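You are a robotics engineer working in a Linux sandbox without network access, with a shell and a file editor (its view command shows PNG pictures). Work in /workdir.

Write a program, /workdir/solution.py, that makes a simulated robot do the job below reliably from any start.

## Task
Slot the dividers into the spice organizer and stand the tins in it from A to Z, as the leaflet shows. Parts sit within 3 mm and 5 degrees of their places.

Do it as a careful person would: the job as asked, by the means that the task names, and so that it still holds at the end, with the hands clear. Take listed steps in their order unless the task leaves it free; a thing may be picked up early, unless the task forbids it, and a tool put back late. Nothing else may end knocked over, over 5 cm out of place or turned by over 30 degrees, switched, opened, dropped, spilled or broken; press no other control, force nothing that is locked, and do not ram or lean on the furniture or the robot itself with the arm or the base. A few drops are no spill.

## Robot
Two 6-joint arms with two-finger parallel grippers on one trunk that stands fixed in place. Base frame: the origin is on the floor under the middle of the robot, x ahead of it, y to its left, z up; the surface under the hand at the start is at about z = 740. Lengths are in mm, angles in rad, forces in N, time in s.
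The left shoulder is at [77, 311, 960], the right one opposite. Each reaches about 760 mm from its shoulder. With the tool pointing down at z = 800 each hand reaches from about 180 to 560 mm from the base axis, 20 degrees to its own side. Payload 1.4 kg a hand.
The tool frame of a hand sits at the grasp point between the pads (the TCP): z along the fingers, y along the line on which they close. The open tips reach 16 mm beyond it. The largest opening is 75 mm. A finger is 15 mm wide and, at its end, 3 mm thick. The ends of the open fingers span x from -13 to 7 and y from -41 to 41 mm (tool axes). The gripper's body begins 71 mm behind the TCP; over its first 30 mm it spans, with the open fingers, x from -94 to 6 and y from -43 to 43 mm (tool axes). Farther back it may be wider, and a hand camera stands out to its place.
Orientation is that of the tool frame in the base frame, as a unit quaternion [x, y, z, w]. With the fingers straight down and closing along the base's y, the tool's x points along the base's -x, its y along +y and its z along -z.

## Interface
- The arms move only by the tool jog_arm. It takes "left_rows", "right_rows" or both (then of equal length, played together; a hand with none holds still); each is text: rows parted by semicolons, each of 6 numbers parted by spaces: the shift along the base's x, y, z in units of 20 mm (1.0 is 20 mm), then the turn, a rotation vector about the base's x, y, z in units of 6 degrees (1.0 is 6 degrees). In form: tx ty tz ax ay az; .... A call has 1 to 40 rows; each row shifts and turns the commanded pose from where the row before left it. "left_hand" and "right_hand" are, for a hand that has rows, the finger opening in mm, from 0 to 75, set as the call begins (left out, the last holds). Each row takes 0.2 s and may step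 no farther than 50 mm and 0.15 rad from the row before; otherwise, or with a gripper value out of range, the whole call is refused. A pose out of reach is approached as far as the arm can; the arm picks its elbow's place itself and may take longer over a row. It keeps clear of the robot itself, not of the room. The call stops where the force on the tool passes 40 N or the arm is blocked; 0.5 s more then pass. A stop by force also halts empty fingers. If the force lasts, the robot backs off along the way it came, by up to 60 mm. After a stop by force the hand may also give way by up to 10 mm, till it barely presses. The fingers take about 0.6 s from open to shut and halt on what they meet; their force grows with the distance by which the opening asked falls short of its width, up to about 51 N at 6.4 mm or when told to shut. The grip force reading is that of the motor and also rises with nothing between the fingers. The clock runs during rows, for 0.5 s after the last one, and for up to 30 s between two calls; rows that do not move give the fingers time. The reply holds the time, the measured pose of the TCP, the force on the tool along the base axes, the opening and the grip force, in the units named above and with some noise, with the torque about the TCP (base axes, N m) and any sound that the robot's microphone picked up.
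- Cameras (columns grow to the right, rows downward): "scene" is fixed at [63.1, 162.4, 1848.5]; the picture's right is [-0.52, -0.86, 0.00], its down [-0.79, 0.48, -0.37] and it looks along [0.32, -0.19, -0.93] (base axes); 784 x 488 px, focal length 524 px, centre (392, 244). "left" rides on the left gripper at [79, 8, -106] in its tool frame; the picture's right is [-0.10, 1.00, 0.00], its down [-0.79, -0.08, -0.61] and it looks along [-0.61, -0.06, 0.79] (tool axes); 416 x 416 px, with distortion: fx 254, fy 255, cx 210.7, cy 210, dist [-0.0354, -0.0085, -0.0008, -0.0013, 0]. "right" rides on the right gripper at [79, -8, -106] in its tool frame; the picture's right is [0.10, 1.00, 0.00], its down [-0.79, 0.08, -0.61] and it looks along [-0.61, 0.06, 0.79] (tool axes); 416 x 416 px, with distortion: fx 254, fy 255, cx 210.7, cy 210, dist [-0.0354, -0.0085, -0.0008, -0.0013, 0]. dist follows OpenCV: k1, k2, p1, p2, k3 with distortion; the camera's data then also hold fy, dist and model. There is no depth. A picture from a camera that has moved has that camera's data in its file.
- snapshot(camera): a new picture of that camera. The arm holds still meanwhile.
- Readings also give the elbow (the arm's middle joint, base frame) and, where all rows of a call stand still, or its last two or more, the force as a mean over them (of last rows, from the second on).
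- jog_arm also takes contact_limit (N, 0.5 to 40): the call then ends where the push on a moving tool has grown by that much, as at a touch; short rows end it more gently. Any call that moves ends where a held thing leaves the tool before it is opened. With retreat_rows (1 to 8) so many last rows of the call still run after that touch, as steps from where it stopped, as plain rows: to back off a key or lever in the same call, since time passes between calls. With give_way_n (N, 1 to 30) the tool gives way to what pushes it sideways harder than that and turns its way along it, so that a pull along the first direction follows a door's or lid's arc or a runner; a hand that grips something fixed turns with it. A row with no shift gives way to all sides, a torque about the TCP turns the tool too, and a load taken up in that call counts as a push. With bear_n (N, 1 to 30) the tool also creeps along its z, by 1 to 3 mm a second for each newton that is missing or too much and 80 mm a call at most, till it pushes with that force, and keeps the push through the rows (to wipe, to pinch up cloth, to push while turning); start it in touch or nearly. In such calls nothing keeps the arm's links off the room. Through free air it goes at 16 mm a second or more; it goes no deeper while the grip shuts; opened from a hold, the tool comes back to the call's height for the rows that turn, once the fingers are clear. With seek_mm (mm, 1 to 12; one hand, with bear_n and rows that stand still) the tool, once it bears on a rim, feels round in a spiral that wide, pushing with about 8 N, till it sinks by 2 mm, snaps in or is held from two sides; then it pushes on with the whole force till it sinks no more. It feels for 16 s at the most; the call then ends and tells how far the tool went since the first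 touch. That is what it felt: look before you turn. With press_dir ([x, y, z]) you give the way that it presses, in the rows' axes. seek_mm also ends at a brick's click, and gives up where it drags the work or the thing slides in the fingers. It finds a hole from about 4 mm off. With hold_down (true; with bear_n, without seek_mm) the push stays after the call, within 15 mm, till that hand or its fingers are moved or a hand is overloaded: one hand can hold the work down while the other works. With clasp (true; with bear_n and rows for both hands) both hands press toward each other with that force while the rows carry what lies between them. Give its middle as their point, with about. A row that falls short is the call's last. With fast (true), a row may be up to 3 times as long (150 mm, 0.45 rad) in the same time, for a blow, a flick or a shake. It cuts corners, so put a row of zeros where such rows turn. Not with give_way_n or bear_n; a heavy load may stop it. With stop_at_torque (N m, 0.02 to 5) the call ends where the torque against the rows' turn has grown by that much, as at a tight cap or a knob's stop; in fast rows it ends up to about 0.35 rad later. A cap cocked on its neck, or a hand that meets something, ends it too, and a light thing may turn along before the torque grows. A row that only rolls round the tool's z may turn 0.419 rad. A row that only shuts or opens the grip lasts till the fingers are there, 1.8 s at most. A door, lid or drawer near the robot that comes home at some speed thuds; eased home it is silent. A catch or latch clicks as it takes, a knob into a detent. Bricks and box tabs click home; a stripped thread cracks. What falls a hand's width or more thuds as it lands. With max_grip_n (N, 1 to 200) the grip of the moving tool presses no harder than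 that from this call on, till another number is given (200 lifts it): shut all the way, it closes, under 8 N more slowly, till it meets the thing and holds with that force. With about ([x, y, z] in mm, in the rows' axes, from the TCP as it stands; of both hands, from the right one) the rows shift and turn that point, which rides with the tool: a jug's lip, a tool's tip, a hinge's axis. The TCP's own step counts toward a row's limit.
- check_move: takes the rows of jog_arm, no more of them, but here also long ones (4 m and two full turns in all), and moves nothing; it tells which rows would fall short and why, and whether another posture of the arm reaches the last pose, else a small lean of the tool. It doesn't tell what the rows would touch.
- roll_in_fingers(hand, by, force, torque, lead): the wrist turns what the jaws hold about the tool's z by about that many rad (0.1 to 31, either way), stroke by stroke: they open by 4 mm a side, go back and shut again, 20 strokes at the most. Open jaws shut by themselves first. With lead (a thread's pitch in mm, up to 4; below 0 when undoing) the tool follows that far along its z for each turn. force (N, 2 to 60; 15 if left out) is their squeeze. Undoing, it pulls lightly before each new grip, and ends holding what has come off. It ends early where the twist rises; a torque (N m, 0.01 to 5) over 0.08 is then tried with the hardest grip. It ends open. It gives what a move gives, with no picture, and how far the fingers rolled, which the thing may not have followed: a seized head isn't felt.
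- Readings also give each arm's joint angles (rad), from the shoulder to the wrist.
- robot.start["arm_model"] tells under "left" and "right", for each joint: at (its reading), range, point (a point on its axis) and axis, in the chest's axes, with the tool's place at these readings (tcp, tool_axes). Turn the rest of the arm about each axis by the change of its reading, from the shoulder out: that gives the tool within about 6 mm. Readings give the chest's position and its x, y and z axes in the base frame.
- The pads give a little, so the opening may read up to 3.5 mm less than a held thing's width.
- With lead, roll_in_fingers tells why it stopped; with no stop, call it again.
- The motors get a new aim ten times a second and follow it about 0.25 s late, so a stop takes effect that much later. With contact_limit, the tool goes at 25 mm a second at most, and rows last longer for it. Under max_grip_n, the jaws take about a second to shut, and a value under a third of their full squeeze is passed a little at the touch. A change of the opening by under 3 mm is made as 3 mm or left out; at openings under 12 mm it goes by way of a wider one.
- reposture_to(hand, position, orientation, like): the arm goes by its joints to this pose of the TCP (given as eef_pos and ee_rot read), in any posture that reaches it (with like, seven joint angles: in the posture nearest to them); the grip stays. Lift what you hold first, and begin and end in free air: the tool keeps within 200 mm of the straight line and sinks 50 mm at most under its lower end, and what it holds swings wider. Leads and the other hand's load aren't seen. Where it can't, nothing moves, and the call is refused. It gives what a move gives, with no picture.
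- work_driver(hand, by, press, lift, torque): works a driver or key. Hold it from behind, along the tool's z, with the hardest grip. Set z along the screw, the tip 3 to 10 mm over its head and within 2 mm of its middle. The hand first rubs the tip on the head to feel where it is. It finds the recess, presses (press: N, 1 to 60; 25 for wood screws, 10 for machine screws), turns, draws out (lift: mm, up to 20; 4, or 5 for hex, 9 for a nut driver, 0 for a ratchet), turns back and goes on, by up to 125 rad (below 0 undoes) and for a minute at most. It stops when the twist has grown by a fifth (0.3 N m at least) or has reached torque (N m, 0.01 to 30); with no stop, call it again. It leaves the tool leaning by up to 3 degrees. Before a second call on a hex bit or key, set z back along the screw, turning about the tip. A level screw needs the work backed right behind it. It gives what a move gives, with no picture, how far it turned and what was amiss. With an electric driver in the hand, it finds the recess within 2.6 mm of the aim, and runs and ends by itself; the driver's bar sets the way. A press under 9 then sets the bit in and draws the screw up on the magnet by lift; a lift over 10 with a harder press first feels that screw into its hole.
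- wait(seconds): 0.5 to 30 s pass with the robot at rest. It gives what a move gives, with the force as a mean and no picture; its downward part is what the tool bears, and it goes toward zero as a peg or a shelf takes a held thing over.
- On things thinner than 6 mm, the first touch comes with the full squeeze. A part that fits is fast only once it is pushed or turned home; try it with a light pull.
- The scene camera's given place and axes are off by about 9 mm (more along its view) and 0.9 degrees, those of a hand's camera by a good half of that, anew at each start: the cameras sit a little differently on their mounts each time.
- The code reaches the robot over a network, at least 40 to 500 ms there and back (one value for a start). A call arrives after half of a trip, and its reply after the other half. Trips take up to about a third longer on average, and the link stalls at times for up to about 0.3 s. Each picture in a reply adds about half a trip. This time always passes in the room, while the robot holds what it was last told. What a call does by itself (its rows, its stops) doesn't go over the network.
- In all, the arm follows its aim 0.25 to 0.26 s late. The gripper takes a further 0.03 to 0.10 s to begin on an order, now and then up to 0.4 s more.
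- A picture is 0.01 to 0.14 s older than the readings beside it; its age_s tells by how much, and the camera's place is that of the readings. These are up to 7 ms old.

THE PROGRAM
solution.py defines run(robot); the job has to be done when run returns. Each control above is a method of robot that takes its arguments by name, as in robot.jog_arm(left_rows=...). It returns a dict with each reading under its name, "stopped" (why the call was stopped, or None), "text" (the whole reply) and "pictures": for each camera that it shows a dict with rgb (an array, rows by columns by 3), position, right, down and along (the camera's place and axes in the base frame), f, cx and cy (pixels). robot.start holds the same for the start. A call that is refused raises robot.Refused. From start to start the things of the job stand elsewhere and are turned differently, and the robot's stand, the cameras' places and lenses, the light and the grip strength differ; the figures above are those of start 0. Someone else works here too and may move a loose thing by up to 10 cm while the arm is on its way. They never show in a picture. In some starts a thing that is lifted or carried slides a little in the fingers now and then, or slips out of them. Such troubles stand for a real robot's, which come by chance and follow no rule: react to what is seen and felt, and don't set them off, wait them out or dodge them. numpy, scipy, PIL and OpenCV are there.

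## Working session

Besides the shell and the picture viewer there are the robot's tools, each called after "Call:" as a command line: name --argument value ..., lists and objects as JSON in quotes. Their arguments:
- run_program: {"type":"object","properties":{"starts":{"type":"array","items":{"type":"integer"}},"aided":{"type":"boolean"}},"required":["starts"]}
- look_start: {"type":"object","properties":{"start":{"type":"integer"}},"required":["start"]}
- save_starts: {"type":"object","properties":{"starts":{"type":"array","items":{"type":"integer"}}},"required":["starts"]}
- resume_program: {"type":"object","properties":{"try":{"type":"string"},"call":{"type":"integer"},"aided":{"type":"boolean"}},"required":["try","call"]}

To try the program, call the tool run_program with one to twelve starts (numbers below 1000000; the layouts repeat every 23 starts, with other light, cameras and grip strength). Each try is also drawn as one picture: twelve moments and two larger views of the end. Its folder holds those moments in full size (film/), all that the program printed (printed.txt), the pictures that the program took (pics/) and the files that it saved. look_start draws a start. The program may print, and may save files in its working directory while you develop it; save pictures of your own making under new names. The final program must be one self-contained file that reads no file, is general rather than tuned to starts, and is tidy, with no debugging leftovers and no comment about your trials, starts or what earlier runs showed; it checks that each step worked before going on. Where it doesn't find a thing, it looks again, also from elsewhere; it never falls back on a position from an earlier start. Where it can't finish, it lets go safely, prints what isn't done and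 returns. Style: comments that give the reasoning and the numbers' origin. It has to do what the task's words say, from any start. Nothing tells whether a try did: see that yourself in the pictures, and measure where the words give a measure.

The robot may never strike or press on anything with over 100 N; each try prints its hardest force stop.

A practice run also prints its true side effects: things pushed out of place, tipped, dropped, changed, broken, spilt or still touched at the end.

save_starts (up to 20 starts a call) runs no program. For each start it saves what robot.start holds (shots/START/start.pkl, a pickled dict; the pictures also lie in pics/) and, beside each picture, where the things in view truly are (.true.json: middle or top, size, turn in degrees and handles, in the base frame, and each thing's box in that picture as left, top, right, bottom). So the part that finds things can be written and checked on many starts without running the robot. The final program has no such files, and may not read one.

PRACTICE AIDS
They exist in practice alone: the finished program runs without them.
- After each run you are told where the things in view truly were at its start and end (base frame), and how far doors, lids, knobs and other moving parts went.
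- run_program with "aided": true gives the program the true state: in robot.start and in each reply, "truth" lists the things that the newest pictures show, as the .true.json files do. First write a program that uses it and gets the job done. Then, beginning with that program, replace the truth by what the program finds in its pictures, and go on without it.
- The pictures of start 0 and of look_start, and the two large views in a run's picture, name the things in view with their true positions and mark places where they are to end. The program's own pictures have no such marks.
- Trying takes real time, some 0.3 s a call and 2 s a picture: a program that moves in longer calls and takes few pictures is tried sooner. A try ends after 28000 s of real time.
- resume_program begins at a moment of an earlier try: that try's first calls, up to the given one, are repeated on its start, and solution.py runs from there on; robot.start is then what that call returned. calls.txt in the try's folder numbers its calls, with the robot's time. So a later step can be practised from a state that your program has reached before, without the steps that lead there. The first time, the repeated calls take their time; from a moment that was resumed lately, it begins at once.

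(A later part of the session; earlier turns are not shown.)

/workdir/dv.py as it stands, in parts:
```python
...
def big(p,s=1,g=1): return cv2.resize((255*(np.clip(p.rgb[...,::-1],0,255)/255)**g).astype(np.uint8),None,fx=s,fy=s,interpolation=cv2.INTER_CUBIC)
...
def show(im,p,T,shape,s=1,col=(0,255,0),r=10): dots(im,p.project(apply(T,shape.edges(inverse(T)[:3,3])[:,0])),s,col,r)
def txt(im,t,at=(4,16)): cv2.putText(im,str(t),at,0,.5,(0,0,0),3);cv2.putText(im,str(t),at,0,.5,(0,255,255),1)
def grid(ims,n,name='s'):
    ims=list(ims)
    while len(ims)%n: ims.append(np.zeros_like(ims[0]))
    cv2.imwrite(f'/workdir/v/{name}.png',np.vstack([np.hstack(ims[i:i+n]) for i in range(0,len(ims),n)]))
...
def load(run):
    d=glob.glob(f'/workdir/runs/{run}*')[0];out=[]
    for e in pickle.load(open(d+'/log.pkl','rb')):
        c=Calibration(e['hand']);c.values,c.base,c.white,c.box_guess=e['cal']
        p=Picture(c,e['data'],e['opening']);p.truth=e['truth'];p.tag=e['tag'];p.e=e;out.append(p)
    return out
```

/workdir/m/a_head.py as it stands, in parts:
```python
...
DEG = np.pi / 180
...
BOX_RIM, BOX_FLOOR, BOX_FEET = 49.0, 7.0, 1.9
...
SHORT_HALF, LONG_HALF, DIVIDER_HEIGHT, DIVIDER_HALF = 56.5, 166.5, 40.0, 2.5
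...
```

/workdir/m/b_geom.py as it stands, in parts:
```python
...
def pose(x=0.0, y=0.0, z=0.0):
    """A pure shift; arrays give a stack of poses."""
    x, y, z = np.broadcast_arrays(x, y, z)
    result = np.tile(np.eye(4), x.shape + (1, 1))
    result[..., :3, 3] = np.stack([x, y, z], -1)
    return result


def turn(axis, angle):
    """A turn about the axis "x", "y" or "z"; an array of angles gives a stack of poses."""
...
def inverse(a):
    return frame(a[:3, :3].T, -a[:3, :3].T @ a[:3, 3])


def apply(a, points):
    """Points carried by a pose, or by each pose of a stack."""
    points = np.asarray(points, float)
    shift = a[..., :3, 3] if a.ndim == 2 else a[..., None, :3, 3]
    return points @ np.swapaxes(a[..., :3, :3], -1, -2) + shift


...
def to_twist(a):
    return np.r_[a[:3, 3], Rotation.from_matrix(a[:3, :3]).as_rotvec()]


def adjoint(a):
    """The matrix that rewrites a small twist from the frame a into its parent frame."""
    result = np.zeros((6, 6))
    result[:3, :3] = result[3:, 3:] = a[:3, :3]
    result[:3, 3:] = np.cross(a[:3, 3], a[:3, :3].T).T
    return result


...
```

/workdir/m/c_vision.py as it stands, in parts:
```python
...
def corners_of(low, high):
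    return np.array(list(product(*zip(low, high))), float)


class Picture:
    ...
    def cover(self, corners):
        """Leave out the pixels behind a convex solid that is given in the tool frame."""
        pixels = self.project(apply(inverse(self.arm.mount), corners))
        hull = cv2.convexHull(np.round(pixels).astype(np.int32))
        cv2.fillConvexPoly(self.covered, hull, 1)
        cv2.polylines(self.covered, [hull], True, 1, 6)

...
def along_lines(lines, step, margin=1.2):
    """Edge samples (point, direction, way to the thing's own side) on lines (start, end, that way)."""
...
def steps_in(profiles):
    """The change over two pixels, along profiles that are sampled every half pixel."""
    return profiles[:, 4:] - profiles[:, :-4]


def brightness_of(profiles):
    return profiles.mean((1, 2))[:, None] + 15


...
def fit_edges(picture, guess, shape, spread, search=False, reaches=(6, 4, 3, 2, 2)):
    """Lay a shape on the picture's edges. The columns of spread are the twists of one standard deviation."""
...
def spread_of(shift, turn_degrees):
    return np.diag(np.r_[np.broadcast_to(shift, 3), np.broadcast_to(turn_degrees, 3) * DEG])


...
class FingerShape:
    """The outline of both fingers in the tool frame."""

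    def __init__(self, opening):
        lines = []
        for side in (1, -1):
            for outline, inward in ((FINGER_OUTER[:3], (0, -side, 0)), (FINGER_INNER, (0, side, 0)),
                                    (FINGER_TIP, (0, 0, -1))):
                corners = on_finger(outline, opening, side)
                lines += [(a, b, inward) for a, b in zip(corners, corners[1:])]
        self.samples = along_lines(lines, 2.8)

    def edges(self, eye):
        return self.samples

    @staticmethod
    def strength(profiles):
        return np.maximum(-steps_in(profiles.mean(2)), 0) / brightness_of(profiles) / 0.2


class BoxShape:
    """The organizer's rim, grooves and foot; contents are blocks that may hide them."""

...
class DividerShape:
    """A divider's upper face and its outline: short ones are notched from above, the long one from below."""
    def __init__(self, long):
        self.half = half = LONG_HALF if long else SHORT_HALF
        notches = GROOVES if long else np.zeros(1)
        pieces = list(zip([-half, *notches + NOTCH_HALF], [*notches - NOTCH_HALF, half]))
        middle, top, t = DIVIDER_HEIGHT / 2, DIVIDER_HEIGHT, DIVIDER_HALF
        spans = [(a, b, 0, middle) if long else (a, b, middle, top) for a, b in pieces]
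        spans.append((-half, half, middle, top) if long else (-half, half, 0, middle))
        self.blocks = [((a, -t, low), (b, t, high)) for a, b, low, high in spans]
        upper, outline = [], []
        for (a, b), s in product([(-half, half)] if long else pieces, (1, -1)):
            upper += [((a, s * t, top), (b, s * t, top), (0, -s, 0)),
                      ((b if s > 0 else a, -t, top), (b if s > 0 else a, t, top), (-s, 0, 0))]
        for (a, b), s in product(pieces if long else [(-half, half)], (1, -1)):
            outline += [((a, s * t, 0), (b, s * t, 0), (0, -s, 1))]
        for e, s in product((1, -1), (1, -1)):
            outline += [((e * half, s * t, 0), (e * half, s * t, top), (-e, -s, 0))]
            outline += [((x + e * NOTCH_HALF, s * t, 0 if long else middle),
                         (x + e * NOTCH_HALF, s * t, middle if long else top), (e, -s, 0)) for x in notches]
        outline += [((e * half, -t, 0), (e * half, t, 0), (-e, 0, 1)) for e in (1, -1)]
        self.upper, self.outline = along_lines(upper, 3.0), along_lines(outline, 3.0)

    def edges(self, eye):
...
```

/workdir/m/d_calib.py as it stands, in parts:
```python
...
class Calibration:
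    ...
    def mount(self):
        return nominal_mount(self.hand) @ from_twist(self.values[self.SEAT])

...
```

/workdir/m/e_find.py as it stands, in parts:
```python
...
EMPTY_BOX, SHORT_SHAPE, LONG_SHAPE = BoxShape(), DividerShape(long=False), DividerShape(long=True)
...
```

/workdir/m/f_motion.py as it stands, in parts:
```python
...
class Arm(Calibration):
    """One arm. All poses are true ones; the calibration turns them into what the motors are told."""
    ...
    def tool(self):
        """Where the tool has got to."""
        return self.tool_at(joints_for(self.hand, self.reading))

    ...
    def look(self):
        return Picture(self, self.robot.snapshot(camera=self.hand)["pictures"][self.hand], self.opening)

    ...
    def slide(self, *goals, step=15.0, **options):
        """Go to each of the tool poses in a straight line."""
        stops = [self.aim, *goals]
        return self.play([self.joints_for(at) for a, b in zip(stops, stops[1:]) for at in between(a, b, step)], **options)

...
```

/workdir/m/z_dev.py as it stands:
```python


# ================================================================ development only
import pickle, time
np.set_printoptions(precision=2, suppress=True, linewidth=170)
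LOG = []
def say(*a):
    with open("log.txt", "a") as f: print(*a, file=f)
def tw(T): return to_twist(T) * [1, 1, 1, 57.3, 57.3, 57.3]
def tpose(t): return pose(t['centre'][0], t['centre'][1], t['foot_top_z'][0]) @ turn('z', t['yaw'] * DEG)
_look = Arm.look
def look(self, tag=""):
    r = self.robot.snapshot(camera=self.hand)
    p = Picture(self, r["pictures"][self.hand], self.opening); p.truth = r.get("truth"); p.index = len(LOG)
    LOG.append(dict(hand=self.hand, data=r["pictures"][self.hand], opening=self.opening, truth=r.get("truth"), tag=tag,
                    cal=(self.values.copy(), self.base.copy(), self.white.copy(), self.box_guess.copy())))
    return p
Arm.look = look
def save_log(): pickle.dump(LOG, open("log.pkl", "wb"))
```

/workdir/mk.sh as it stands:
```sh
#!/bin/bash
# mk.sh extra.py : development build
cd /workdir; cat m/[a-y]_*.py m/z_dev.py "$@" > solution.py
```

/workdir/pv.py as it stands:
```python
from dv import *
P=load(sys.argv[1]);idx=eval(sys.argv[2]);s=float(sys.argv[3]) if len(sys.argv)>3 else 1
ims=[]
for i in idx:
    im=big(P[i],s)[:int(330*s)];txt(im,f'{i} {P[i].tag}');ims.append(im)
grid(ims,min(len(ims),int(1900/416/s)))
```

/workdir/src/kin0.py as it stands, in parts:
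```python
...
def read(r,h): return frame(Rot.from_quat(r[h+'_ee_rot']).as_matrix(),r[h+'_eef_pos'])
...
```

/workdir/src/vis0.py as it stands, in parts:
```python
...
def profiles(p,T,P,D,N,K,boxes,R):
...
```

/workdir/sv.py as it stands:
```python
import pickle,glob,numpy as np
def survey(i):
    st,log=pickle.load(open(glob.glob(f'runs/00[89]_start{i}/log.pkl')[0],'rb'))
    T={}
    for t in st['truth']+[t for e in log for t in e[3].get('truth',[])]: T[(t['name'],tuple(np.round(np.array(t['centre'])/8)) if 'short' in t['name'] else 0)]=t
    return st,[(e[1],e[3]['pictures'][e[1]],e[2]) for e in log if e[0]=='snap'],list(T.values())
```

Call:
resume_program --try "010_start0" --call 41 --aided true

```text
start 0: the program ran to its end; ended at 246 s after 40 calls; force stops 0; side effects: spices short2 is still touched; picture: runs/012_start0/film.png
truly, at the start (base frame, mm): spice organizer middle [408.0, -143.0, 764.0], turned 99.0 degrees; short divider middle [307.0, -440.0, 764.0], turned -90.0 degrees; short divider middle [343.0, -440.0, 764.0], turned -90.0 degrees; short divider middle [379.0, -440.0, 764.0], turned -90.0 degrees; short divider middle [415.0, -440.0, 764.0], turned -90.0 degrees; short divider middle [451.0, -440.0, 764.0], turned -90.0 degrees; long divider middle [449.0, -548.0, 764.0], turned 0.0 degrees; anise tin middle [682.0, 105.0, 775.0], turned 100.0 degrees; basil tin middle [567.0, 232.0, 779.0], turned -173.0 degrees; chili tin middle [563.0, -414.0, 779.0], turned 144.0 degrees; dill tin middle [417.0, 188.0, 779.0], turned 39.0 degrees; fennel tin middle [564.0, -478.0, 779.0], turned -171.0 degrees; ginger tin middle [312.0, 164.0, 779.0], turned -142.0 degrees; mace tin middle [572.0, -181.0,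 775.0], turned -56.0 degrees; nutmeg tin middle [584.0, -336.0, 775.0], turned 97.0 degrees; oregano tin middle [566.0, 397.0, 775.0], turned 159.0 degrees
truly, at the end (base frame, mm): spice organizer middle [418.0, -141.0, 764.0], turned 99.0 degrees; short divider middle [307.0, -440.0, 764.0], turned -90.0 degrees; short divider middle [343.0, -440.0, 764.0], turned -90.0 degrees; short divider middle [370.0, -153.0, 813.0], turned -171.0 degrees; short divider middle [451.0, -440.0, 764.0], turned -90.0 degrees; long divider middle [449.0, -548.0, 764.0], turned 0.0 degrees; anise tin middle [682.0, 105.0, 775.0], turned 100.0 degrees; basil tin middle [567.0, 232.0, 779.0], turned -173.0 degrees; chili tin middle [563.0, -414.0, 779.0], turned 144.0 degrees; dill tin middle [417.0, 188.0, 779.0], turned 39.0 degrees; fennel tin middle [564.0, -478.0, 779.0], turned -171.0 degrees; ginger tin middle [312.0, 164.0, 779.0], turned -142.0 degrees; mace tin middle [572.0, -181.0, 775.0], turned -56.0 degrees; nutmeg tin middle [584.0, -336.0, 775.0], turned 97.0 degrees; oregano tin middle [566.0, 397.0, 775.0], turned 159.0 degrees; pepper tin middle [721.0, 281.0, 775.0], turned 160.0 degrees
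```

```bash
cd /workdir && cat runs/012_start0/log.txt
```

```text
moved [ 0.19  0.02 -0.25  0.02 -0.02  0.09] slipped [ 0.08 -0.02 -0.02  0.04 -0.07 -0.02]
start [-0.7  -0.44  0.11 -0.15  0.33 -0.04]
   end [  1.1   -0.28 -16.14   0.66   5.7   -0.03] [2.9 1.2 3.1] stopped in row 3 (right hand): it sank and bears again, or is held from two sides; the commanded pose is now the measured one 4.8 clock: 85.0
left_eef_pos: [237.1, 477.0, 969.9]
left_ee_rot: [-0.382, 0.924, 0.0, 0.0]
left_force: [0.7, -1.2, 0.5]
left_mean force: [-0.04, -0.12, -0.11]
left_moment: [0.0, -0.01, -0.02]
left_gripper_width: 75.0
left_finger_force: 0.0
left_joint angles: [-0.785, 0.086, 0.0, 1.777, 1.279, 1.571, -0.002]
left_elbow: [90.0, 329.9,
moved [ 0.49 -0.04  0.31 -0.13  0.04 -0.01] slipped [-0.49  0.23  0.06 -0.01  0.55 -0.23]
start [-0.26  0.94 -0.42  0.26  0.4   0.02]
   end [ -2.6   -1.13 -22.64   0.26   3.28  -0.32] [ 0.4  0.6 10.7] None 17.9 clock: 108.2
left_eef_pos: [237.1, 477.0, 969.9]
left_ee_rot: [-0.382, 0.924, 0.0, 0.0]
left_force: [0.3, -0.2, -0.1]
left_mean force: [0.06, 0.03, 0.01]
left_moment: [-0.01, 0.01, 0.01]
left_gripper_width: 75.0
left_finger_force: 0.2
left_joint angles: [-0.785, 0.086, 0.0, 1.777, 1.279, 1.571, 0.0]
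left_elbow: [90.0, 329.9, 122
moved [-0.15  0.05 -0.06 -0.01  0.01  0.01] slipped [ 1.39  0.25  0.22  0.01  0.57 -0.24]
start [ 7.51  0.16 -4.59 -0.03 -1.52 -0.05]
   end [  3.86  -1.96 -26.47   0.04   4.7   -0.24] [-10.7  -3.   11. ] None 18.1 clock: 131.5
left_eef_pos: [237.1, 477.0, 969.9]
left_ee_rot: [-0.382, 0.924, 0.0, 0.0]
left_force: [-0.1, 0.4, 0.4]
left_mean force: [0.01, 0.04, 0.05]
left_moment: [0.02, -0.02, 0.0]
left_gripper_width: 75.0
left_finger_force: 0.0
left_joint angles: [-0.785, 0.086, 0.0, 1.777, 1.279, 1.571, 0.0]
left_elbow: [90.0, 329.9, 1223.
moved [ -0.2  -10.54   0.11   0.06   0.07   0.1 ] slipped [ 0.52  0.14  0.08  0.02  0.29 -0.12]
start [12.54 -2.45 -5.42 -0.47 -2.69  0.12]
   end [  3.8   -1.9  -25.3   -0.18   1.88   0.3 ] [3.3 2.1 1.6] stopped in row 3 (right hand): it sank and bears again, or is held from two sides; the commanded pose is now the measured one 11.5 
moved [-0.13 -1.05 -0.07 -0.03 -0.07  0.2 ] slipped [ 0.75  0.07  0.1   0.01  0.32 -0.11]
start [ 1.08 -0.28 -0.26 -0.01 -0.35 -0.23]
   end [  0.68   0.74 -26.4    0.18   0.67   0.61] [ 1.3 -0.6  9.5] None 18.6 
moved [-0.55 -0.11  0.04  0.02 -0.02 -0.09] slipped [ 1.36  0.07  0.18 -0.    0.46 -0.14]
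start [ 4.56  0.35 -3.81 -0.13 -0.58 -0.76]
   end [  5.7   -1.25 -27.26   0.42  -5.61  -1.27] [2.9 1.9 8.3] None 18.4 
moved [-0.89 -0.27 -0.26 -0.01 -0.06 -0.09] slipped [ 0.4   0.15  0.12 -0.01  0.33 -0.1 ]
start [-24.58  -3.21  -7.21  -0.78   4.86   0.33]
   end [-24.59  -2.26 -18.99   0.08   1.22   0.78] [5.1 1.8 9.6] None 17.8 
moved [-0.55  0.8  -0.11  0.01  0.04 -0.07] slipped [ 0.08  0.    0.04 -0.01  0.21 -0.07]
start [-17.8   -3.42  -3.98  -0.67   3.69  -0.23]
   end [-18.08  -2.65 -21.33  -1.32  -1.46  -0.93] [ 2.9 -2.   8.4] None 18.3 
```

```bash
cd /workdir && python pv.py 012 'range(8)' 1.1; ls runs/012_start0 runs/012_start0/film
```

```text
runs/012_start0:
calls.txt
film
film.png
log.pkl
log.txt
pics
printed.txt
solution.py

runs/012_start0/film:
00_75s.png
01_80s.png
02_87s.png
03_108s.png
04_132s.png
05_149s.png
06_149s.png
07_173s.png
08_197s.png
09_220s.png
10_244s.png
11_246s.png
```

View /workdir/v/s.png

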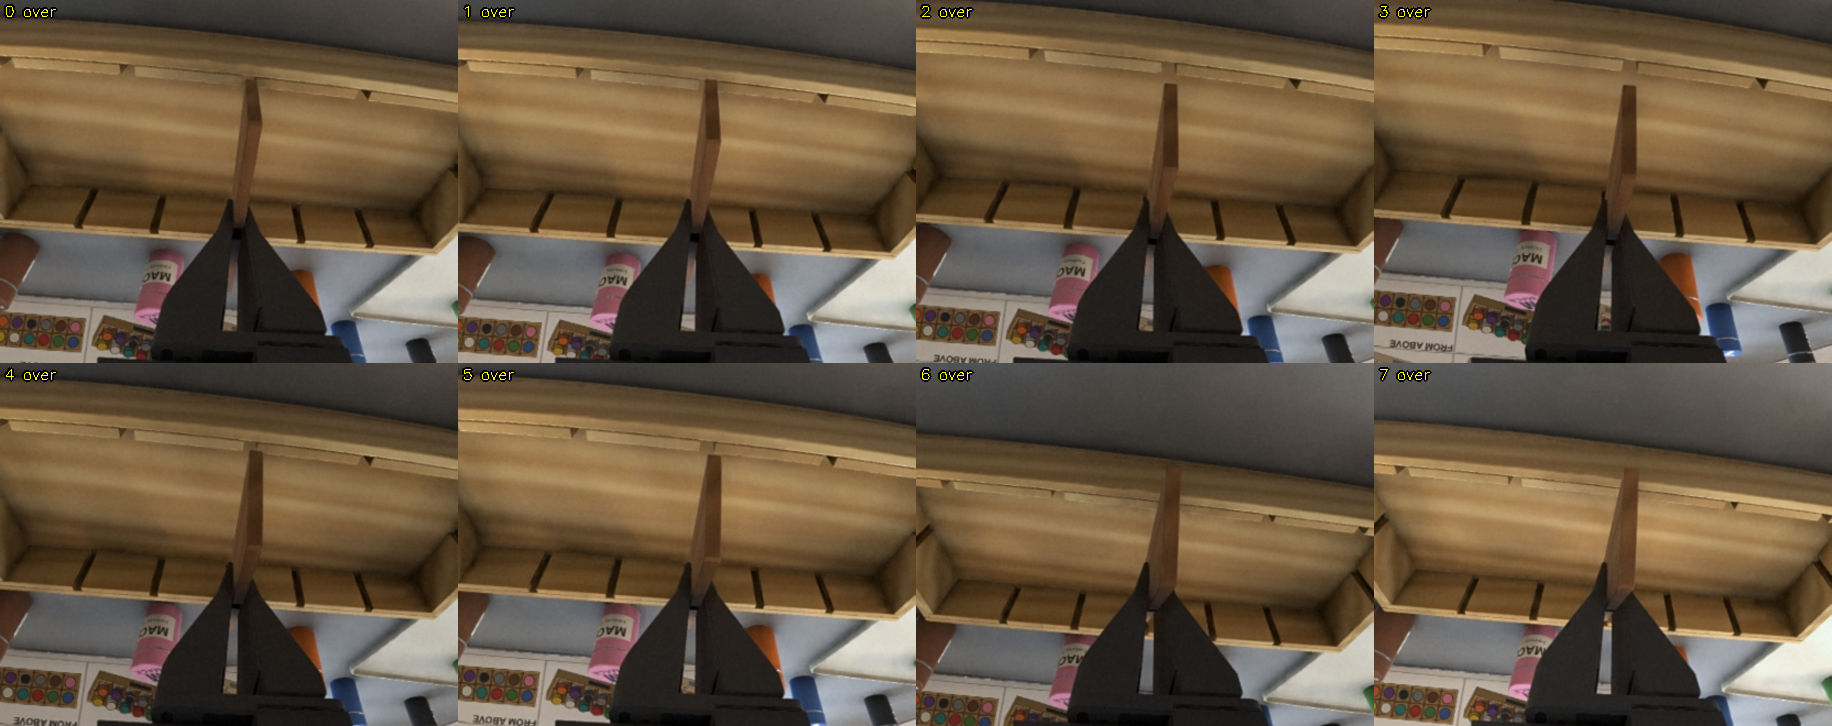

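```bash
cd /workdir && cat > x2.py <<'E'
def run(robot):
    try: main(robot)
    finally: save_log()
def main(robot):
    a=Arm(robot,'right')
    a.values,a.base,a.white,a.box_guess,a.command,H,O,rel=pickle.load(open('/workdir/runs/010_start0/state.pkl','rb'))
    rng=np.random.default_rng(0)
    for trial in range(4):
        S=O@rel@pose(z=BOX_RIM-BOX_FLOOR)
        a.slide(S@pose(0,8,4)@inverse(H),rest=1)
        a.slide(S@pose(0,8,-4.5)@inverse(H),step=2,rest=3)
        p=a.look('touch')
        f=fit_edges(p,inverse(a.mount)@H,SHORT_SHAPE,spread_of((2,.5,1),(.3,1.5,.5)));H2=a.mount@f.pose
        p.cover(apply(H2,corners_of((-57,-3,0),(57,3,40))))
        f=fit_edges(p,inverse(p.camera)@O,EMPTY_BOX,spread_of((4,4,2),(.5,.5,1)),search=True)
        O2=p.camera@f.pose;say('moved',tw(inverse(O)@O2),'slipped',tw(inverse(H)@H2));O=O2;H=H2
        S=O@rel@pose(z=BOX_RIM-BOX_FLOOR)
        e=to_twist(inverse(S)@p.tool@H);say('touch',tw(inverse(S)@p.tool@H),a.force)
        S=S@pose(z=e[2])@turn('y',e[4])
        a.slide(S@pose(0,8,4)@inverse(H),rest=0)
        err=rng.normal(size=3)*[.5,.5,.2]*(trial>0)
        def go(name,x,y,z,roll,tilt,yaw,step=1,rest=2):
            D=S@pose(56.5+x+err[0],y+err[1],z)@turn('z',(yaw+err[2])*DEG)@turn('y',tilt*DEG)@turn('x',-roll*DEG)@pose(-56.5)
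            st=a.slide(D@inverse(H),step=step,rest=rest)
            E=inverse(S)@a.tool@H
            say(name,'far',apply(E,[56.5,0,0])-[56.5,0,0],'near',apply(E,[-56.5,0,0])+[56.5,0,0],tw(E)[3:],S[:3,:3].T@a.force,st or '')
        go('A',-2,-2.5,3,7,3,.8,step=3)
        go('B',-2,-2.5,-2.5,7,3,.8)
        go('C',-2,6,-3,7,3,.8)
        go('D',-2,2,-6,4,3,.8)
        go('E',3,2,-7,4,3,.8)
        if trial==0: a.look('E')
        go('F',3,2,-8,4,3,-2.5,step=.5)
        go('F',2,2,-9,3,2,-2.5,step=.5)
        go('G',0,0,-9,0,0,0)
        a.look('G')
        go('H',0,0,-15,0,0,0,step=2)
        if (inverse(S)@a.tool@H)[2,3]<-13: go('I',0,0,-44,0,0,0,step=3);a.look('I')
        go('up',0,0,5,0,0,0,step=5)
E
./mk.sh x2.py
```

```text
(no output)
```

Call:
resume_program --try "010_start0" --call 41

```text
start 0: the program ran to its end; ended at 185 s after 61 calls; force stops 0; side effects: spices short2 is still touched; picture: runs/013_start0/film.png
truly, at the start (base frame, mm): spice organizer middle [408.0, -143.0, 764.0], turned 99.0 degrees; short divider middle [307.0, -440.0, 764.0], turned -90.0 degrees; short divider middle [343.0, -440.0, 764.0], turned -90.0 degrees; short divider middle [379.0, -440.0, 764.0], turned -90.0 degrees; short divider middle [415.0, -440.0, 764.0], turned -90.0 degrees; short divider middle [451.0, -440.0, 764.0], turned -90.0 degrees; long divider middle [449.0, -548.0, 764.0], turned 0.0 degrees; anise tin middle [682.0, 105.0, 775.0], turned 100.0 degrees; basil tin middle [567.0, 232.0, 779.0], turned -173.0 degrees; chili tin middle [563.0, -414.0, 779.0], turned 144.0 degrees; dill tin middle [417.0, 188.0, 779.0], turned 39.0 degrees; fennel tin middle [564.0, -478.0, 779.0], turned -171.0 degrees; ginger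 tin middle [312.0, 164.0, 779.0], turned -142.0 degrees; mace tin middle [572.0, -181.0, 775.0], turned -56.0 degrees; nutmeg tin middle [584.0, -336.0, 775.0], turned 97.0 degrees; oregano tin middle [566.0, 397.0, 775.0], turned 159.0 degrees
truly, at the end (base frame, mm): spice organizer middle [408.0, -143.0, 764.0], turned 99.0 degrees; short divider middle [307.0, -440.0, 764.0], turned -90.0 degrees; short divider middle [343.0, -440.0, 764.0], turned -90.0 degrees; short divider middle [403.0, -144.0, 814.0], turned -171.0 degrees; long divider middle [449.0, -548.0, 764.0], turned 0.0 degrees; anise tin middle [682.0, 105.0, 775.0], turned 100.0 degrees; basil tin middle [567.0, 232.0, 779.0], turned -173.0 degrees; chili tin middle [563.0, -414.0, 779.0], turned 144.0 degrees; dill tin middle [417.0, 188.0, 779.0], turned 39.0 degrees; fennel tin middle [564.0, -478.0, 779.0], turned -171.0 degrees; ginger tin middle [312.0, 164.0, 779.0], turned -142.0 degrees; mace tin middle [572.0, -181.0, 775.0], turned -56.0 degrees; nutmeg tin middle [584.0, -336.0, 775.0], turned 97.0 degrees; oregano tin middle [566.0, 397.0, 775.0], turned 159.0 degrees; pepper tin middle [721.0, 281.0, 775.0], turned 160.0 degrees; sumac tin middle [562.0, 331.0, 775.0], turned 85.0 degrees
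```

```bash
cd /workdir && cat runs/013_start0/log.txt
```

```text
moved [-0.26  0.28 -0.55 -0.01 -0.    0.08] slipped [-0.21  0.02 -0.    0.01  0.1   0.08]
touch [-0.23  8.82 -2.03 -0.13  0.25  0.17] [2.2 0.6 6.2]
A far [-0.69 -1.44  4.  ] near [-0.56 -3.01  9.26] [-6.8   2.61  0.95] [-1.66 -0.85  0.08] 
B far [-1.99 -1.95 -1.49] near [-1.84 -3.48  3.99] [-6.91  2.73  0.94] [-0.19 -0.48  0.9 ] 
C far [-1.97  1.34 -2.47] near [-1.79 -0.3   3.66] [-8.01  3.05  1.05] [-1.44 -2.6   0.39] 
D far [-1.7  -0.82 -5.23] near [-1.52 -1.7   1.06] [-4.9   3.17  0.59] [3.12 0.71 2.34] 
E far [-0.53 -1.08 -6.87] near [-0.25 -1.93  1.  ] [-4.85  3.98  0.6 ] [ 0.98 -0.66  2.21] 
F far [-0.7  -1.24 -7.27] near [-0.39  1.34  0.7 ] [-4.87  4.1  -1.13] [-2.42 -1.63  2.47] 
F far [-0.36 -0.73 -6.15] near [-0.23  1.75 -1.44] [-4.06  2.43 -1.17] [ 2.51 -0.2   6.53] 
G far [ 1.55  0.29 -5.53] near [ 1.55  1.02 -5.91] [ 0.08 -0.19 -0.37] [2.36 0.73 6.63] 
H far [  2.71   1.12 -10.19] near [  2.72   1.59 -11.26] [ 0.16 -0.55 -0.24] [-0.1 -1.2  7.9] 
up far [-0.13  0.18  4.02] near [-0.13  0.25  4.32] [-0.04  0.15 -0.03] [ 0.29  0.46 -0.7 ] 
moved [ 0.05 -0.2   0.69 -0.03 -0.   -0.05] slipped [-0.23  0.32  0.13 -0.02  0.55 -0.31]
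touch [-0.75  8.68 -4.01  0.13  0.78 -0.12] [-0.4 -0.6  0.9]
A far [-1.66 -2.58  3.24] near [-1.47 -4.58  9.5 ] [-6.89  3.11  1.21] [-3.47 -1.37  0.43] 
B far [-2.46 -2.87 -1.41] near [-2.24 -4.82  5.31] [-6.99  3.34  1.2 ] [-0.02 -0.61  1.  ] 
C far [-1.42  5.48 -2.77] near [-1.21  3.26  3.74] [-6.86  3.23  1.33] [-2.68 -1.6  -0.45] 
D far [-1.8   0.58 -6.21] near [-1.61 -1.32  0.06] [-4.14  3.15  1.08] [ 1.03  0.64 -0.88] 
E far [ 0.91  0.65 -6.13] near [ 1.14 -1.21  0.85] [-4.23  3.51  1.07] [-2.6   0.31  0.54] 
F far [ 0.14  1.14 -7.48] near [ 0.45  4.9  -0.02] [-3.84  3.85 -1.78] [1.01 0.14 1.32] 
F far [-0.1   0.86 -9.32] near [ 0.1   4.89 -3.96] [-3.43  2.78 -1.96] [ 0.56  0.92 -0.49] 
G far [-0.92 -0.17 -8.53] near [-0.92 -0.19 -8.3 ] [-0.45  0.12  0.01] [2.47 1.53 0.25] 
H far [ -0.68  -0.36 -11.13] near [ -0.68  -0.44 -10.7 ] [-0.23  0.22  0.04] [-0.46 -0.03  6.79] 
up far [-0.93 -0.53  3.79] near [-0.93 -0.83  4.21] [-0.24  0.21  0.15] [ 0.85 -0.44 -0.48] 
moved [-0.2  -0.31 -0.37  0.04  0.02 -0.04] slipped [ 0.09 -0.01  0.03 -0.    0.34 -0.16]
touch [-0.9   8.34 -3.4   0.05  0.63  0.03] [ 0.1 -0.2  1.2]
A far [-0.3  -3.48  4.37] near [-0.13 -4.98 10.34] [-6.91  2.98  0.94] [-2.35 -0.74  0.16] 
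B far [-1.43 -2.35 -1.42] near [-1.26 -3.82  4.55] [-7.02  2.98  0.93] [ 0.18 -0.64  1.21] 
C far [-0.5   6.   -1.52] near [-0.32  4.26  4.47] [-6.89  2.98  1.06] [-1.74 -2.05 -0.23] 
D far [-2.16  1.35 -5.56] near [-1.98  0.04  0.7 ] [-4.47  3.15  0.78] [ 3.18  0.81 -0.64] 
E far [ 0.94  0.93 -5.65] near [ 1.15 -0.58  1.11] [-4.49  3.39  0.9 ] [-2.29  0.16 -0.75] 
F far [ 0.73  1.41 -6.59] near [1.03 5.23 0.62] [-3.99  3.73 -1.81] [-3.04 -1.24  0.14] 
F far [ 0.04  1.05 -9.58] near [ 0.26  5.35 -4.03] [-3.44  2.88 -2.1 ] [ 2.45  1.33 -0.26] 
G far [-1.45 -1.43 -9.45] near [-1.45 -0.76 -9.04] [-0.33  0.21 -0.34] [-4.53  0.83  0.11] 
H far [ -1.28  -0.96 -10.84] near [ -1.28  -0.55 -10.44] [-0.23  0.2  -0.21] [-2.1  -0.38  5.76] 
up far [-0.69 -0.64  5.15] near [-0.69 -0.22  5.1 ] [-0.24 -0.03 -0.21] [-1.04  0.88 -1.52] 
moved [ 0.44  0.07  0.06 -0.01  0.01  0.05] slipped [-0.07 -0.04  0.   -0.02  0.25 -0.15]
touch [-1.18  6.93 -3.15 -0.04  0.3   0.19] [-0.7 -0.2  0.8]
A far [-2.45 -4.17  4.97] near [-2.3  -6.01 10.49] [-6.91  2.74  1.1 ] [-2.27 -1.56 -0.33] 
B far [-2.71 -3.82 -0.05] near [-2.55 -5.61  5.71] [-7.01  2.86  1.09] [-0.13 -0.79  0.4 ] 
C far [-2.5   5.58 -1.16] near [-2.34  3.52  4.61] [-6.87  2.86  1.22] [ 0.01 -0.61 -0.6 ] 
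D far [-4.01  0.28 -4.69] near [-3.84 -1.56  1.36] [-4.48  3.03  1.05] [ 1.79  1.03 -0.18] 
E far [ 1.57 -0.01 -5.02] near [ 1.74 -1.61  0.86] [-4.48  2.95  0.93] [-2.65 -0.69  0.37] 
F far [ 0.76  0.66 -5.54] near [1.04 4.67 1.25] [-4.07  3.52 -1.91] [ 1.02 -0.67 -0.68] 
F far [-0.53 -0.08 -8.17] near [-0.36  4.27 -3.77] [-3.09  2.29 -2.15] [ 1.95  0.7  -0.68] 
G far [-1.7  -2.23 -8.34] near [-1.7  -2.51 -7.9 ] [-0.47  0.23  0.14] [ 2.07  0.88 -0.27] 
H far [ -0.81  -2.08 -10.15] near [ -0.81  -2.16 -10.17] [-0.35 -0.01  0.04] [0.67 0.3  6.31] 
up far [-1.73 -2.34  5.14] near [-1.73 -2.64  5.34] [-0.36  0.1   0.15] [ 1.26  0.2  -0.68] 
```

```bash
cd /workdir && cat > t17.py <<'E'
from dv import *
P=load(sys.argv[1]);ims=[]
x0,y0,x1,y1=eval(sys.argv[3]);s=int(sys.argv[4])
for i in eval(sys.argv[2]):
    im=big(P[i],s)[y0*s:y1*s,x0*s:x1*s].copy();txt(im,f'{i} {P[i].tag}');ims.append(im)
grid(ims,min(len(ims),1900//ims[0].shape[1]))
E
python t17.py 013 'range(4)' 185,40,275,280 5
```

```text
(no output)
```

View /workdir/v/s.png

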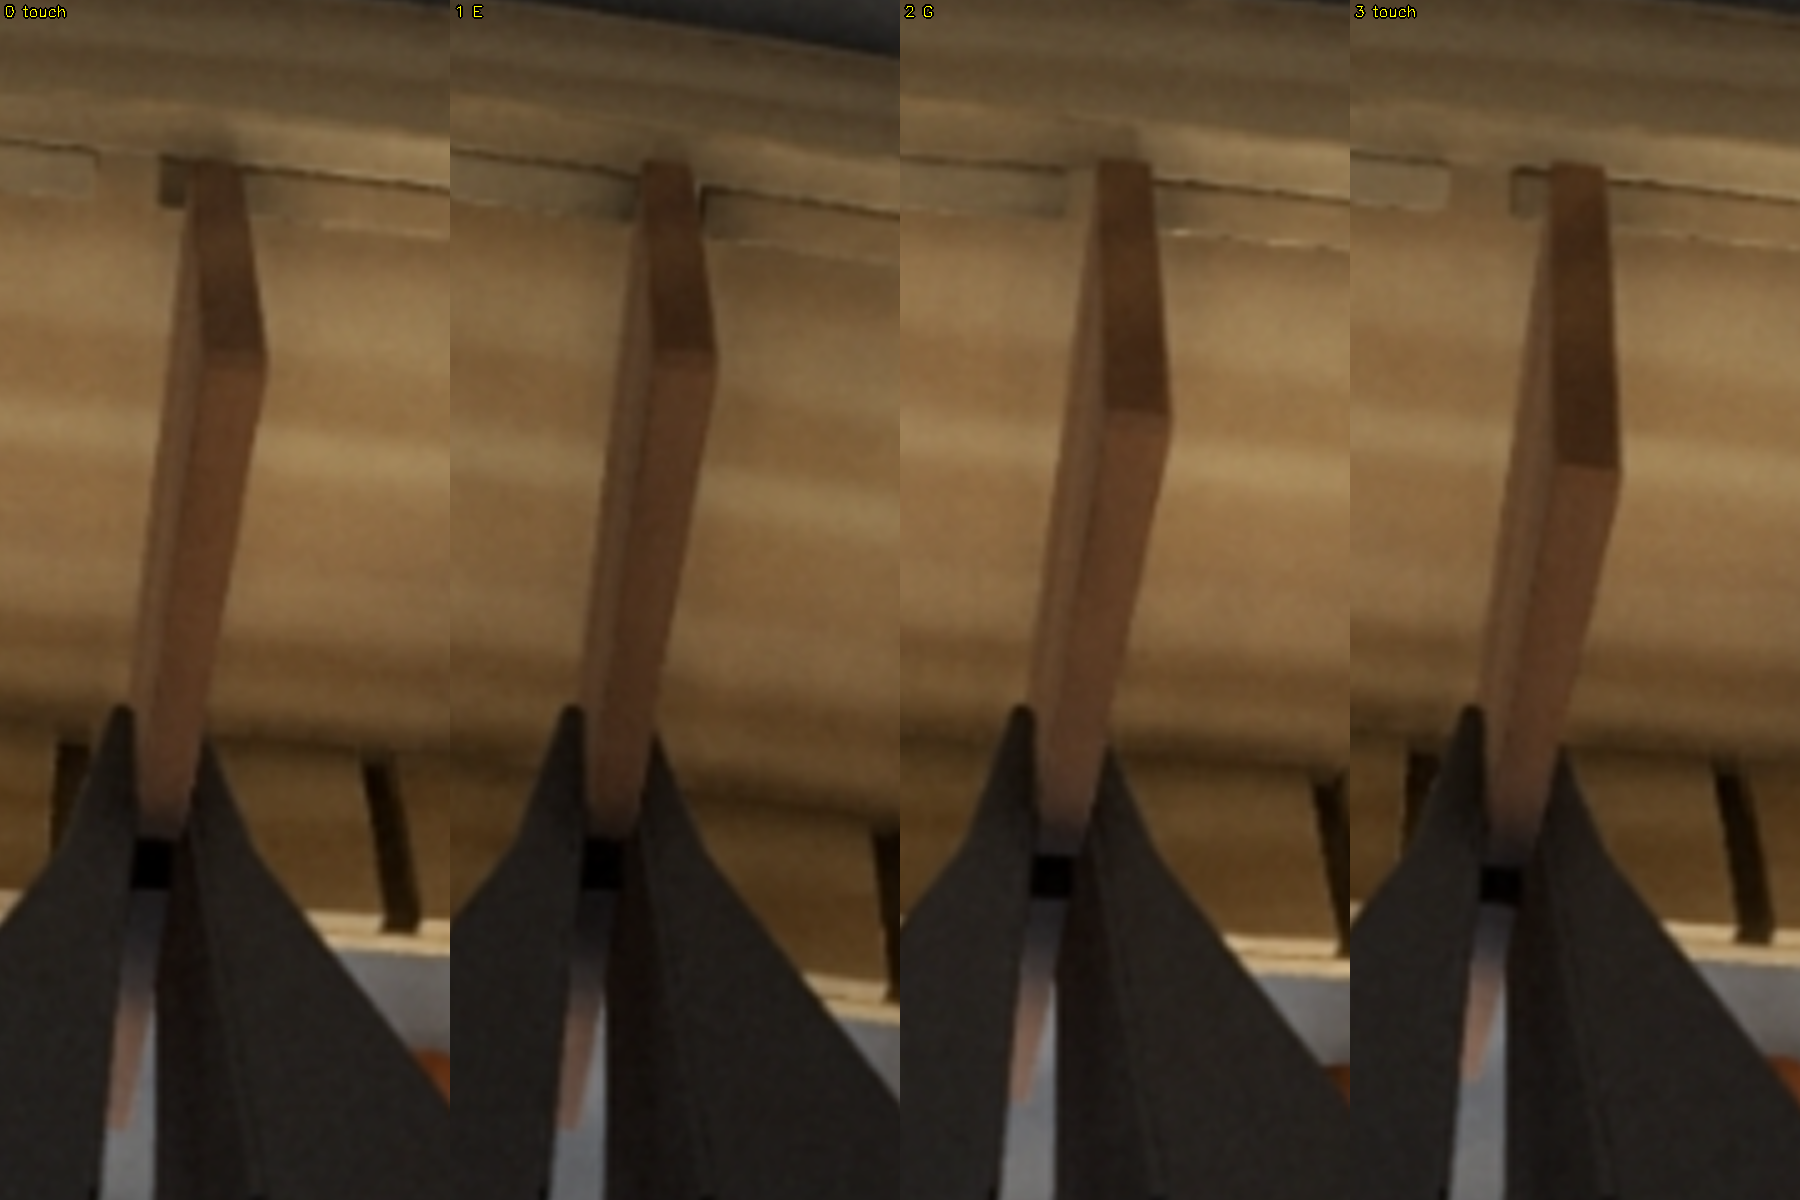

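```bash
cd /workdir && python - <<'E'
s=open('m/c_vision.py').read()
s=s.replace('''        upper, outline = [], []
        for (a, b), s in product([(-half, half)] if long else pieces, (1, -1)):
            upper += [((a, s * t, top), (b, s * t, top), (0, -s, 0)),
                      ((b if s > 0 else a, -t, top), (b if s > 0 else a, t, top), (-s, 0, 0))]
''','''        upper, upper_ends, outline = [], [], []
        for (a, b), s in product([(-half, half)] if long else pieces, (1, -1)):
            upper += [((a, s * t, top), (b, s * t, top), (0, -s, 0))]
            upper_ends += [((b if s > 0 else a, -t, top), (b if s > 0 else a, t, top), (-s, 0, 0))]
''')
s=s.replace('''        outline += [((e * half, -t, 0), (e * half, t, 0), (-e, 0, 1)) for e in (1, -1)]
        self.upper, self.outline = along_lines(upper, 3.0), along_lines(outline, 3.0)
''','''        lower_ends = [((e * half, -t, 0), (e * half, t, 0), (-e, 0, 1)) for e in (1, -1)]
        # Seen end on, only the short edges tell the place along its length, so they are sampled closely.
        self.upper = np.vstack([along_lines(upper, 3.0), along_lines(upper_ends, 0.4)])
        self.outline = np.vstack([along_lines(outline, 3.0), along_lines(lower_ends, 0.4)])
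''')
s+='''

class HeldDividerShape:
    """What the hand's own camera sees of a divider held at grip_x: the near part, and between the fingers the far ends."""

    def __init__(self, shape, grip_x):
        self.shape, self.grip_x, self.strength = shape, grip_x, shape.strength

    def edges(self, eye):
        samples = self.shape.edges(eye)
        across_top = (samples[:, 1, 1] != 0) & (samples[:, 0, 2] == DIVIDER_HEIGHT)
        return samples[(samples[:, 0, 0] < self.grip_x - 12) | across_top]
'''
open('m/c_vision.py','w').write(s)
E
cat > hd.py <<'E'
def held_divider(p,H,shape=None):
    shape=HeldDividerShape(SHORT_SHAPE,0)
    keep=p.covered;p.covered=np.zeros_like(keep);best=None
    for tilt in (0,-8,8,-16,16):
        G=pose(z=10)@turn('y',tilt*DEG)@pose(z=-10)@H
        sp=adjoint(inverse(pose(z=-10)@G))@spread_of((2,.5,3),(.4,4,.4))
        f=fit_edges(p,inverse(p.arm.mount)@G,shape,sp,search=True,reaches=(4,3,2,2))
        if best is None or f.support>best.support+1: best=f
    p.covered=keep
    return p.arm.mount@best.pose,best
E
cat > t16.py <<'E'
from dv import *
exec(open('hd.py').read())
v,base,white,bg,cmd,H,O,rel=pickle.load(open('runs/010_start0/state.pkl','rb'))
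P=load('010')[-3:]+load('013')[:5]+load('012')[1:4];ims=[]
for p in P:
    H2,f=held_divider(p,H);print(p.tag,tw(inverse(H)@H2),f.support,f.share)
    im=big(p,3);show(im,p,f.pose,HeldDividerShape(SHORT_SHAPE,0),3,(255,255,0),12);ims.append(im[120:840,600:790])
grid(ims[1:],10)
E
python t16.py
```

```text
held [-0.86 -0.16  2.62  0.12 -0.32  0.1 ] 47.56807644969421 0.5227261148318045
over [-0.61 -0.07  1.73  0.08 -0.22  0.15] 40.08034809258819 0.44044338563283725
over [-0.7  -0.1   1.61  0.12 -0.09  0.1 ] 40.372516805057344 0.443654030824806
touch [-1.57 -0.23  2.7   0.19  0.96  0.14] 39.26256845813642 0.4314567962432574
E [-0.42 -0.07  1.28  0.09 -0.42  0.03] 35.83509287252378 0.3937922293683932
G [-2.76  0.07  1.45  0.02  4.87 -0.03] 39.36308582637146 0.4325613827073787
touch [-5.41 -0.04  2.8   0.03 10.04  0.08] 36.0066187820557 0.3956771294731396
G [-5.38 -0.07  3.    0.11  9.97  0.09] 40.02485680763536 0.4398335912926963
over [ 0.04  0.41 -3.26  0.16  2.23 -0.24] 35.06316676590442 0.38530952490004855
over [-7.73  0.12  0.48 -0.05 17.99 -0.02] 37.81053981553599 0.4155004375333625
over [-5.9   0.39  0.44  0.13 15.96 -0.22] 37.262883677447526 0.4094822382137091
```

View /workdir/v/s.png

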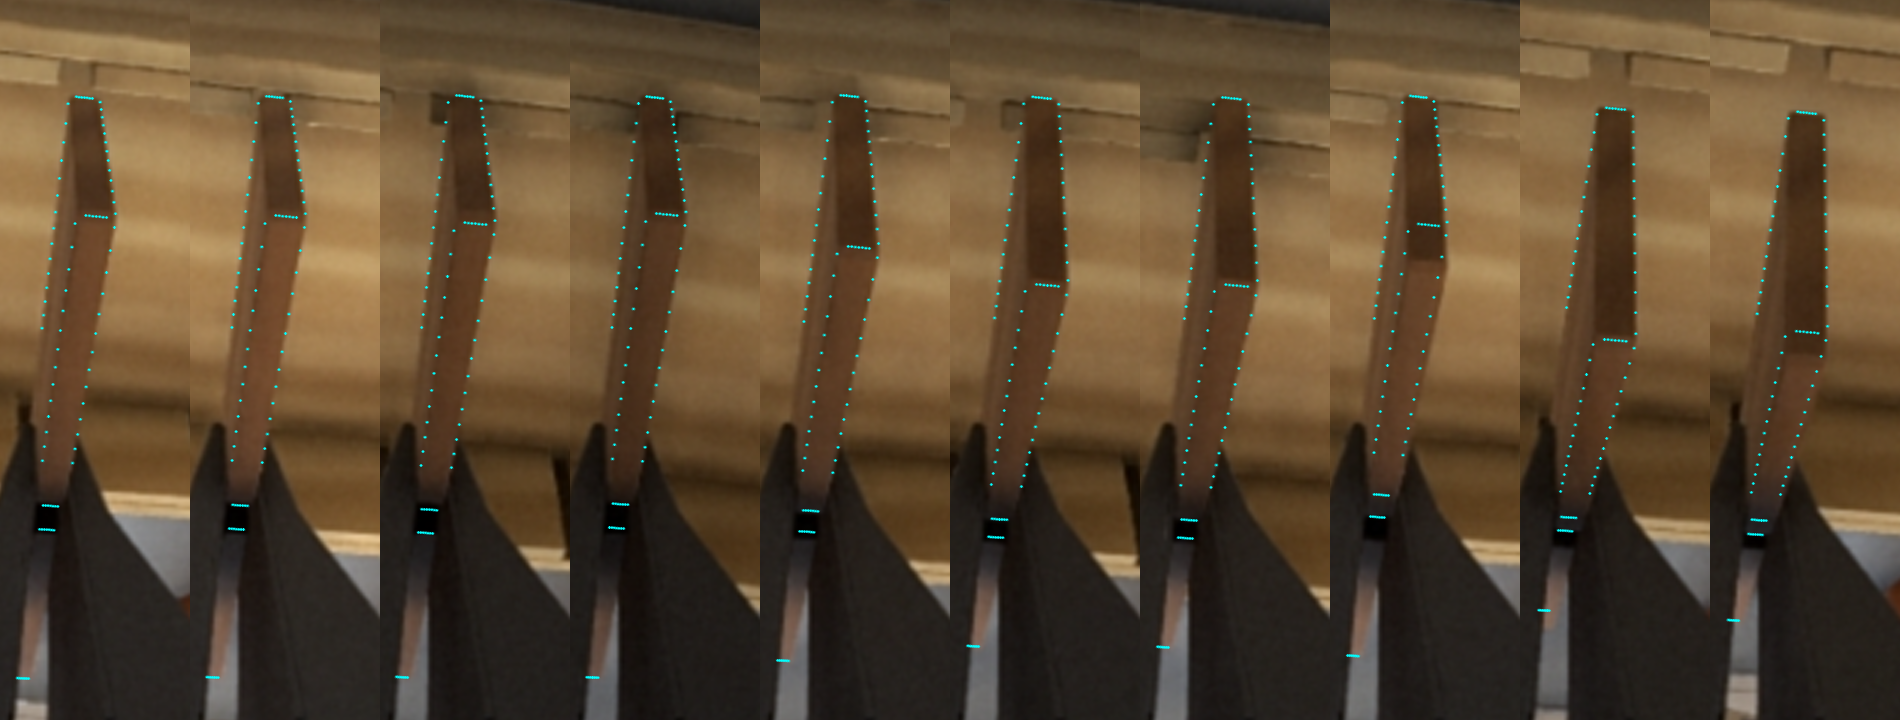

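```bash
cd /workdir && python - <<'E'
s=open('m/c_vision.py').read()
s=s.replace('''        self.shape, self.grip_x, self.strength = shape, grip_x, shape.strength
''','''        self.shape, self.grip_x = shape, grip_x
''')
s+='''
    @staticmethod
    def strength(profiles):
        """Between its own faces, and at the dark notch, only the brightness changes."""
        shading = np.abs(steps_in(profiles.mean(2))) / brightness_of(profiles) / 0.25
        return DividerShape.strength(profiles) + shading
'''
open('m/c_vision.py','w').write(s)
E
python t16.py
cat > x2.py <<'E'
def run(robot):
    try: main(robot)
    finally: save_log()
def main(robot):
    a=Arm(robot,'right')
    a.values,a.base,a.white,a.box_guess,a.command,H,O,rel=pickle.load(open('/workdir/runs/010_start0/state.pkl','rb'))
    def ends(E): return 'far %s near %s %s'%(apply(E,[56.5,0,0])-[56.5,0,0],apply(E,[-56.5,0,0])+[56.5,0,0],tw(E)[3:])
    top=rel@pose(z=BOX_RIM-BOX_FLOOR)
    def see(tag):
        p=a.look(tag);H2,f=held_divider(p,H)
        p.cover(apply(H2,corners_of((-57,-3,0),(57,3,40))))
        f=fit_edges(p,inverse(p.camera)@O,EMPTY_BOX,spread_of((4,4,2),(.5,.5,1)),search=True)
        O2=p.camera@f.pose
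        say('      seen',ends(inverse(O2@top)@p.tool@H),'box',tw(inverse(O)@O2),'hand',tw(inverse(H)@H2)[[0,2,4]])
        return O2,H2
    for trial in range(1):
        O,H=see('hover');S=O@top
        def go(name,x,y,z,roll,tilt,yaw,step=1,rest=2):
            D=S@pose(56.5+x,y,z)@turn('z',yaw*DEG)@turn('y',tilt*DEG)@turn('x',-roll*DEG)@pose(-56.5)
            st=a.slide(D@inverse(H),step=step,rest=rest)
            say(name,(x,y,z,roll,tilt,yaw),'\n      read',ends(inverse(S)@a.tool@H),S[:3,:3].T@a.force,st or '');see(name)
        go('A',-2,-2.5,3,6,2,.8,step=3)
        go('B',-2,-2.5,-2,6,2,.8)
        go('C',-2,6,-2.5,6,2,.8)
        go('D',-2,2,-3,3,2,.8)
        for x in (1,3,5,7): go('E',x,2,-3,3,2,.8)
        go('F',5,2,-4,3,1.3,.8)
        go('F',5,2,-4,3,1.3,-1)
        go('F',5,2,-4,3,1.3,-2.5)
        go('G',3,1,-4,1,0.5,-1)
        go('G',0,0,-5,0,0,0)
E
./mk.sh hd.py x2.py
```

```text
held [-1.02 -0.17  2.87  0.16 -0.12  0.09] 57.32635951207612 0.6299599946381991
over [-0.21  0.    1.03  0.14 -0.79  0.12] 60.01166661786655 0.6594688639325995
over [-0.45 -0.05  1.18  0.17 -0.58  0.09] 56.50764066258229 0.620963084204201
touch [-0.62 -0.03  1.31  0.18 -0.53  0.14] 58.33250890687026 0.6410165813941787
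E [-0.26  0.    0.99  0.15 -0.79  0.06] 63.90666544055401 0.7022710487972967
G [-3.3  -0.02  2.18  0.13  5.43 -0.02] 57.66212297648616 0.6336497030383095
touch [-5.07 -0.03  3.03  0.09  9.26  0.06] 56.548400967662054 0.621410999644638
G [-5.01 -0.02  3.12  0.15  9.12  0.11] 57.113263709287935 0.6276182825196477
over [-4.11 -0.05  2.58  0.16  7.38  0.06] 58.783050186971245 0.6459675844722115
over [-7.71 -0.02  5.01  0.2  15.37  0.15] 65.22631429765238 0.7167726845895865
over [-8.74  0.01  5.74  0.26 17.47  0.07] 56.60627915103901 0.6220470236377913
```

Call:
resume_program --try "010_start0" --call 41

```text
start 0: the program ran to its end; ended at 104 s after 27 calls; force stops 0; side effects: spices short2 is still touched; picture: runs/014_start0/film.png
truly, at the start (base frame, mm): spice organizer middle [408.0, -143.0, 764.0], turned 99.0 degrees; short divider middle [307.0, -440.0, 764.0], turned -90.0 degrees; short divider middle [343.0, -440.0, 764.0], turned -90.0 degrees; short divider middle [379.0, -440.0, 764.0], turned -90.0 degrees; short divider middle [415.0, -440.0, 764.0], turned -90.0 degrees; short divider middle [451.0, -440.0, 764.0], turned -90.0 degrees; long divider middle [449.0, -548.0, 764.0], turned 0.0 degrees; anise tin middle [682.0, 105.0, 775.0], turned 100.0 degrees; basil tin middle [567.0, 232.0, 779.0], turned -173.0 degrees; chili tin middle [563.0, -414.0, 779.0], turned 144.0 degrees; dill tin middle [417.0, 188.0, 779.0], turned 39.0 degrees; fennel tin middle [564.0, -478.0, 779.0], turned -171.0 degrees; ginger tin middle [312.0, 164.0, 779.0], turned -142.0 degrees; mace tin middle [572.0, -181.0, 775.0], turned -56.0 degrees; nutmeg tin middle [584.0, -336.0, 775.0], turned 97.0 degrees; oregano tin middle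 [566.0, 397.0, 775.0], turned 159.0 degrees
truly, at the end (base frame, mm): spice organizer middle [408.0, -143.0, 764.0], turned 99.0 degrees; short divider middle [343.0, -440.0, 764.0], turned -90.0 degrees; short divider middle [408.0, -139.0, 808.0], turned -173.0 degrees; long divider middle [449.0, -548.0, 764.0], turned 0.0 degrees; anise tin middle [682.0, 105.0, 775.0], turned 100.0 degrees; basil tin middle [567.0, 232.0, 779.0], turned -173.0 degrees; chili tin middle [563.0, -414.0, 779.0], turned 144.0 degrees; dill tin middle [417.0, 188.0, 779.0], turned 39.0 degrees; fennel tin middle [564.0, -478.0, 779.0], turned -171.0 degrees; ginger tin middle [312.0, 164.0, 779.0], turned -142.0 degrees; mace tin middle [572.0, -181.0, 775.0], turned -56.0 degrees; nutmeg tin middle [584.0, -336.0, 775.0], turned 97.0 degrees; oregano tin middle [566.0, 397.0, 775.0], turned 159.0 degrees; pepper tin middle [721.0, 281.0, 775.0], turned 160.0 degrees; sumac tin middle [562.0, 331.0, 775.0], turned 85.0 degrees; turmeric tin middle [572.0, -23.0, 775.0], turned 115.0 degrees
```

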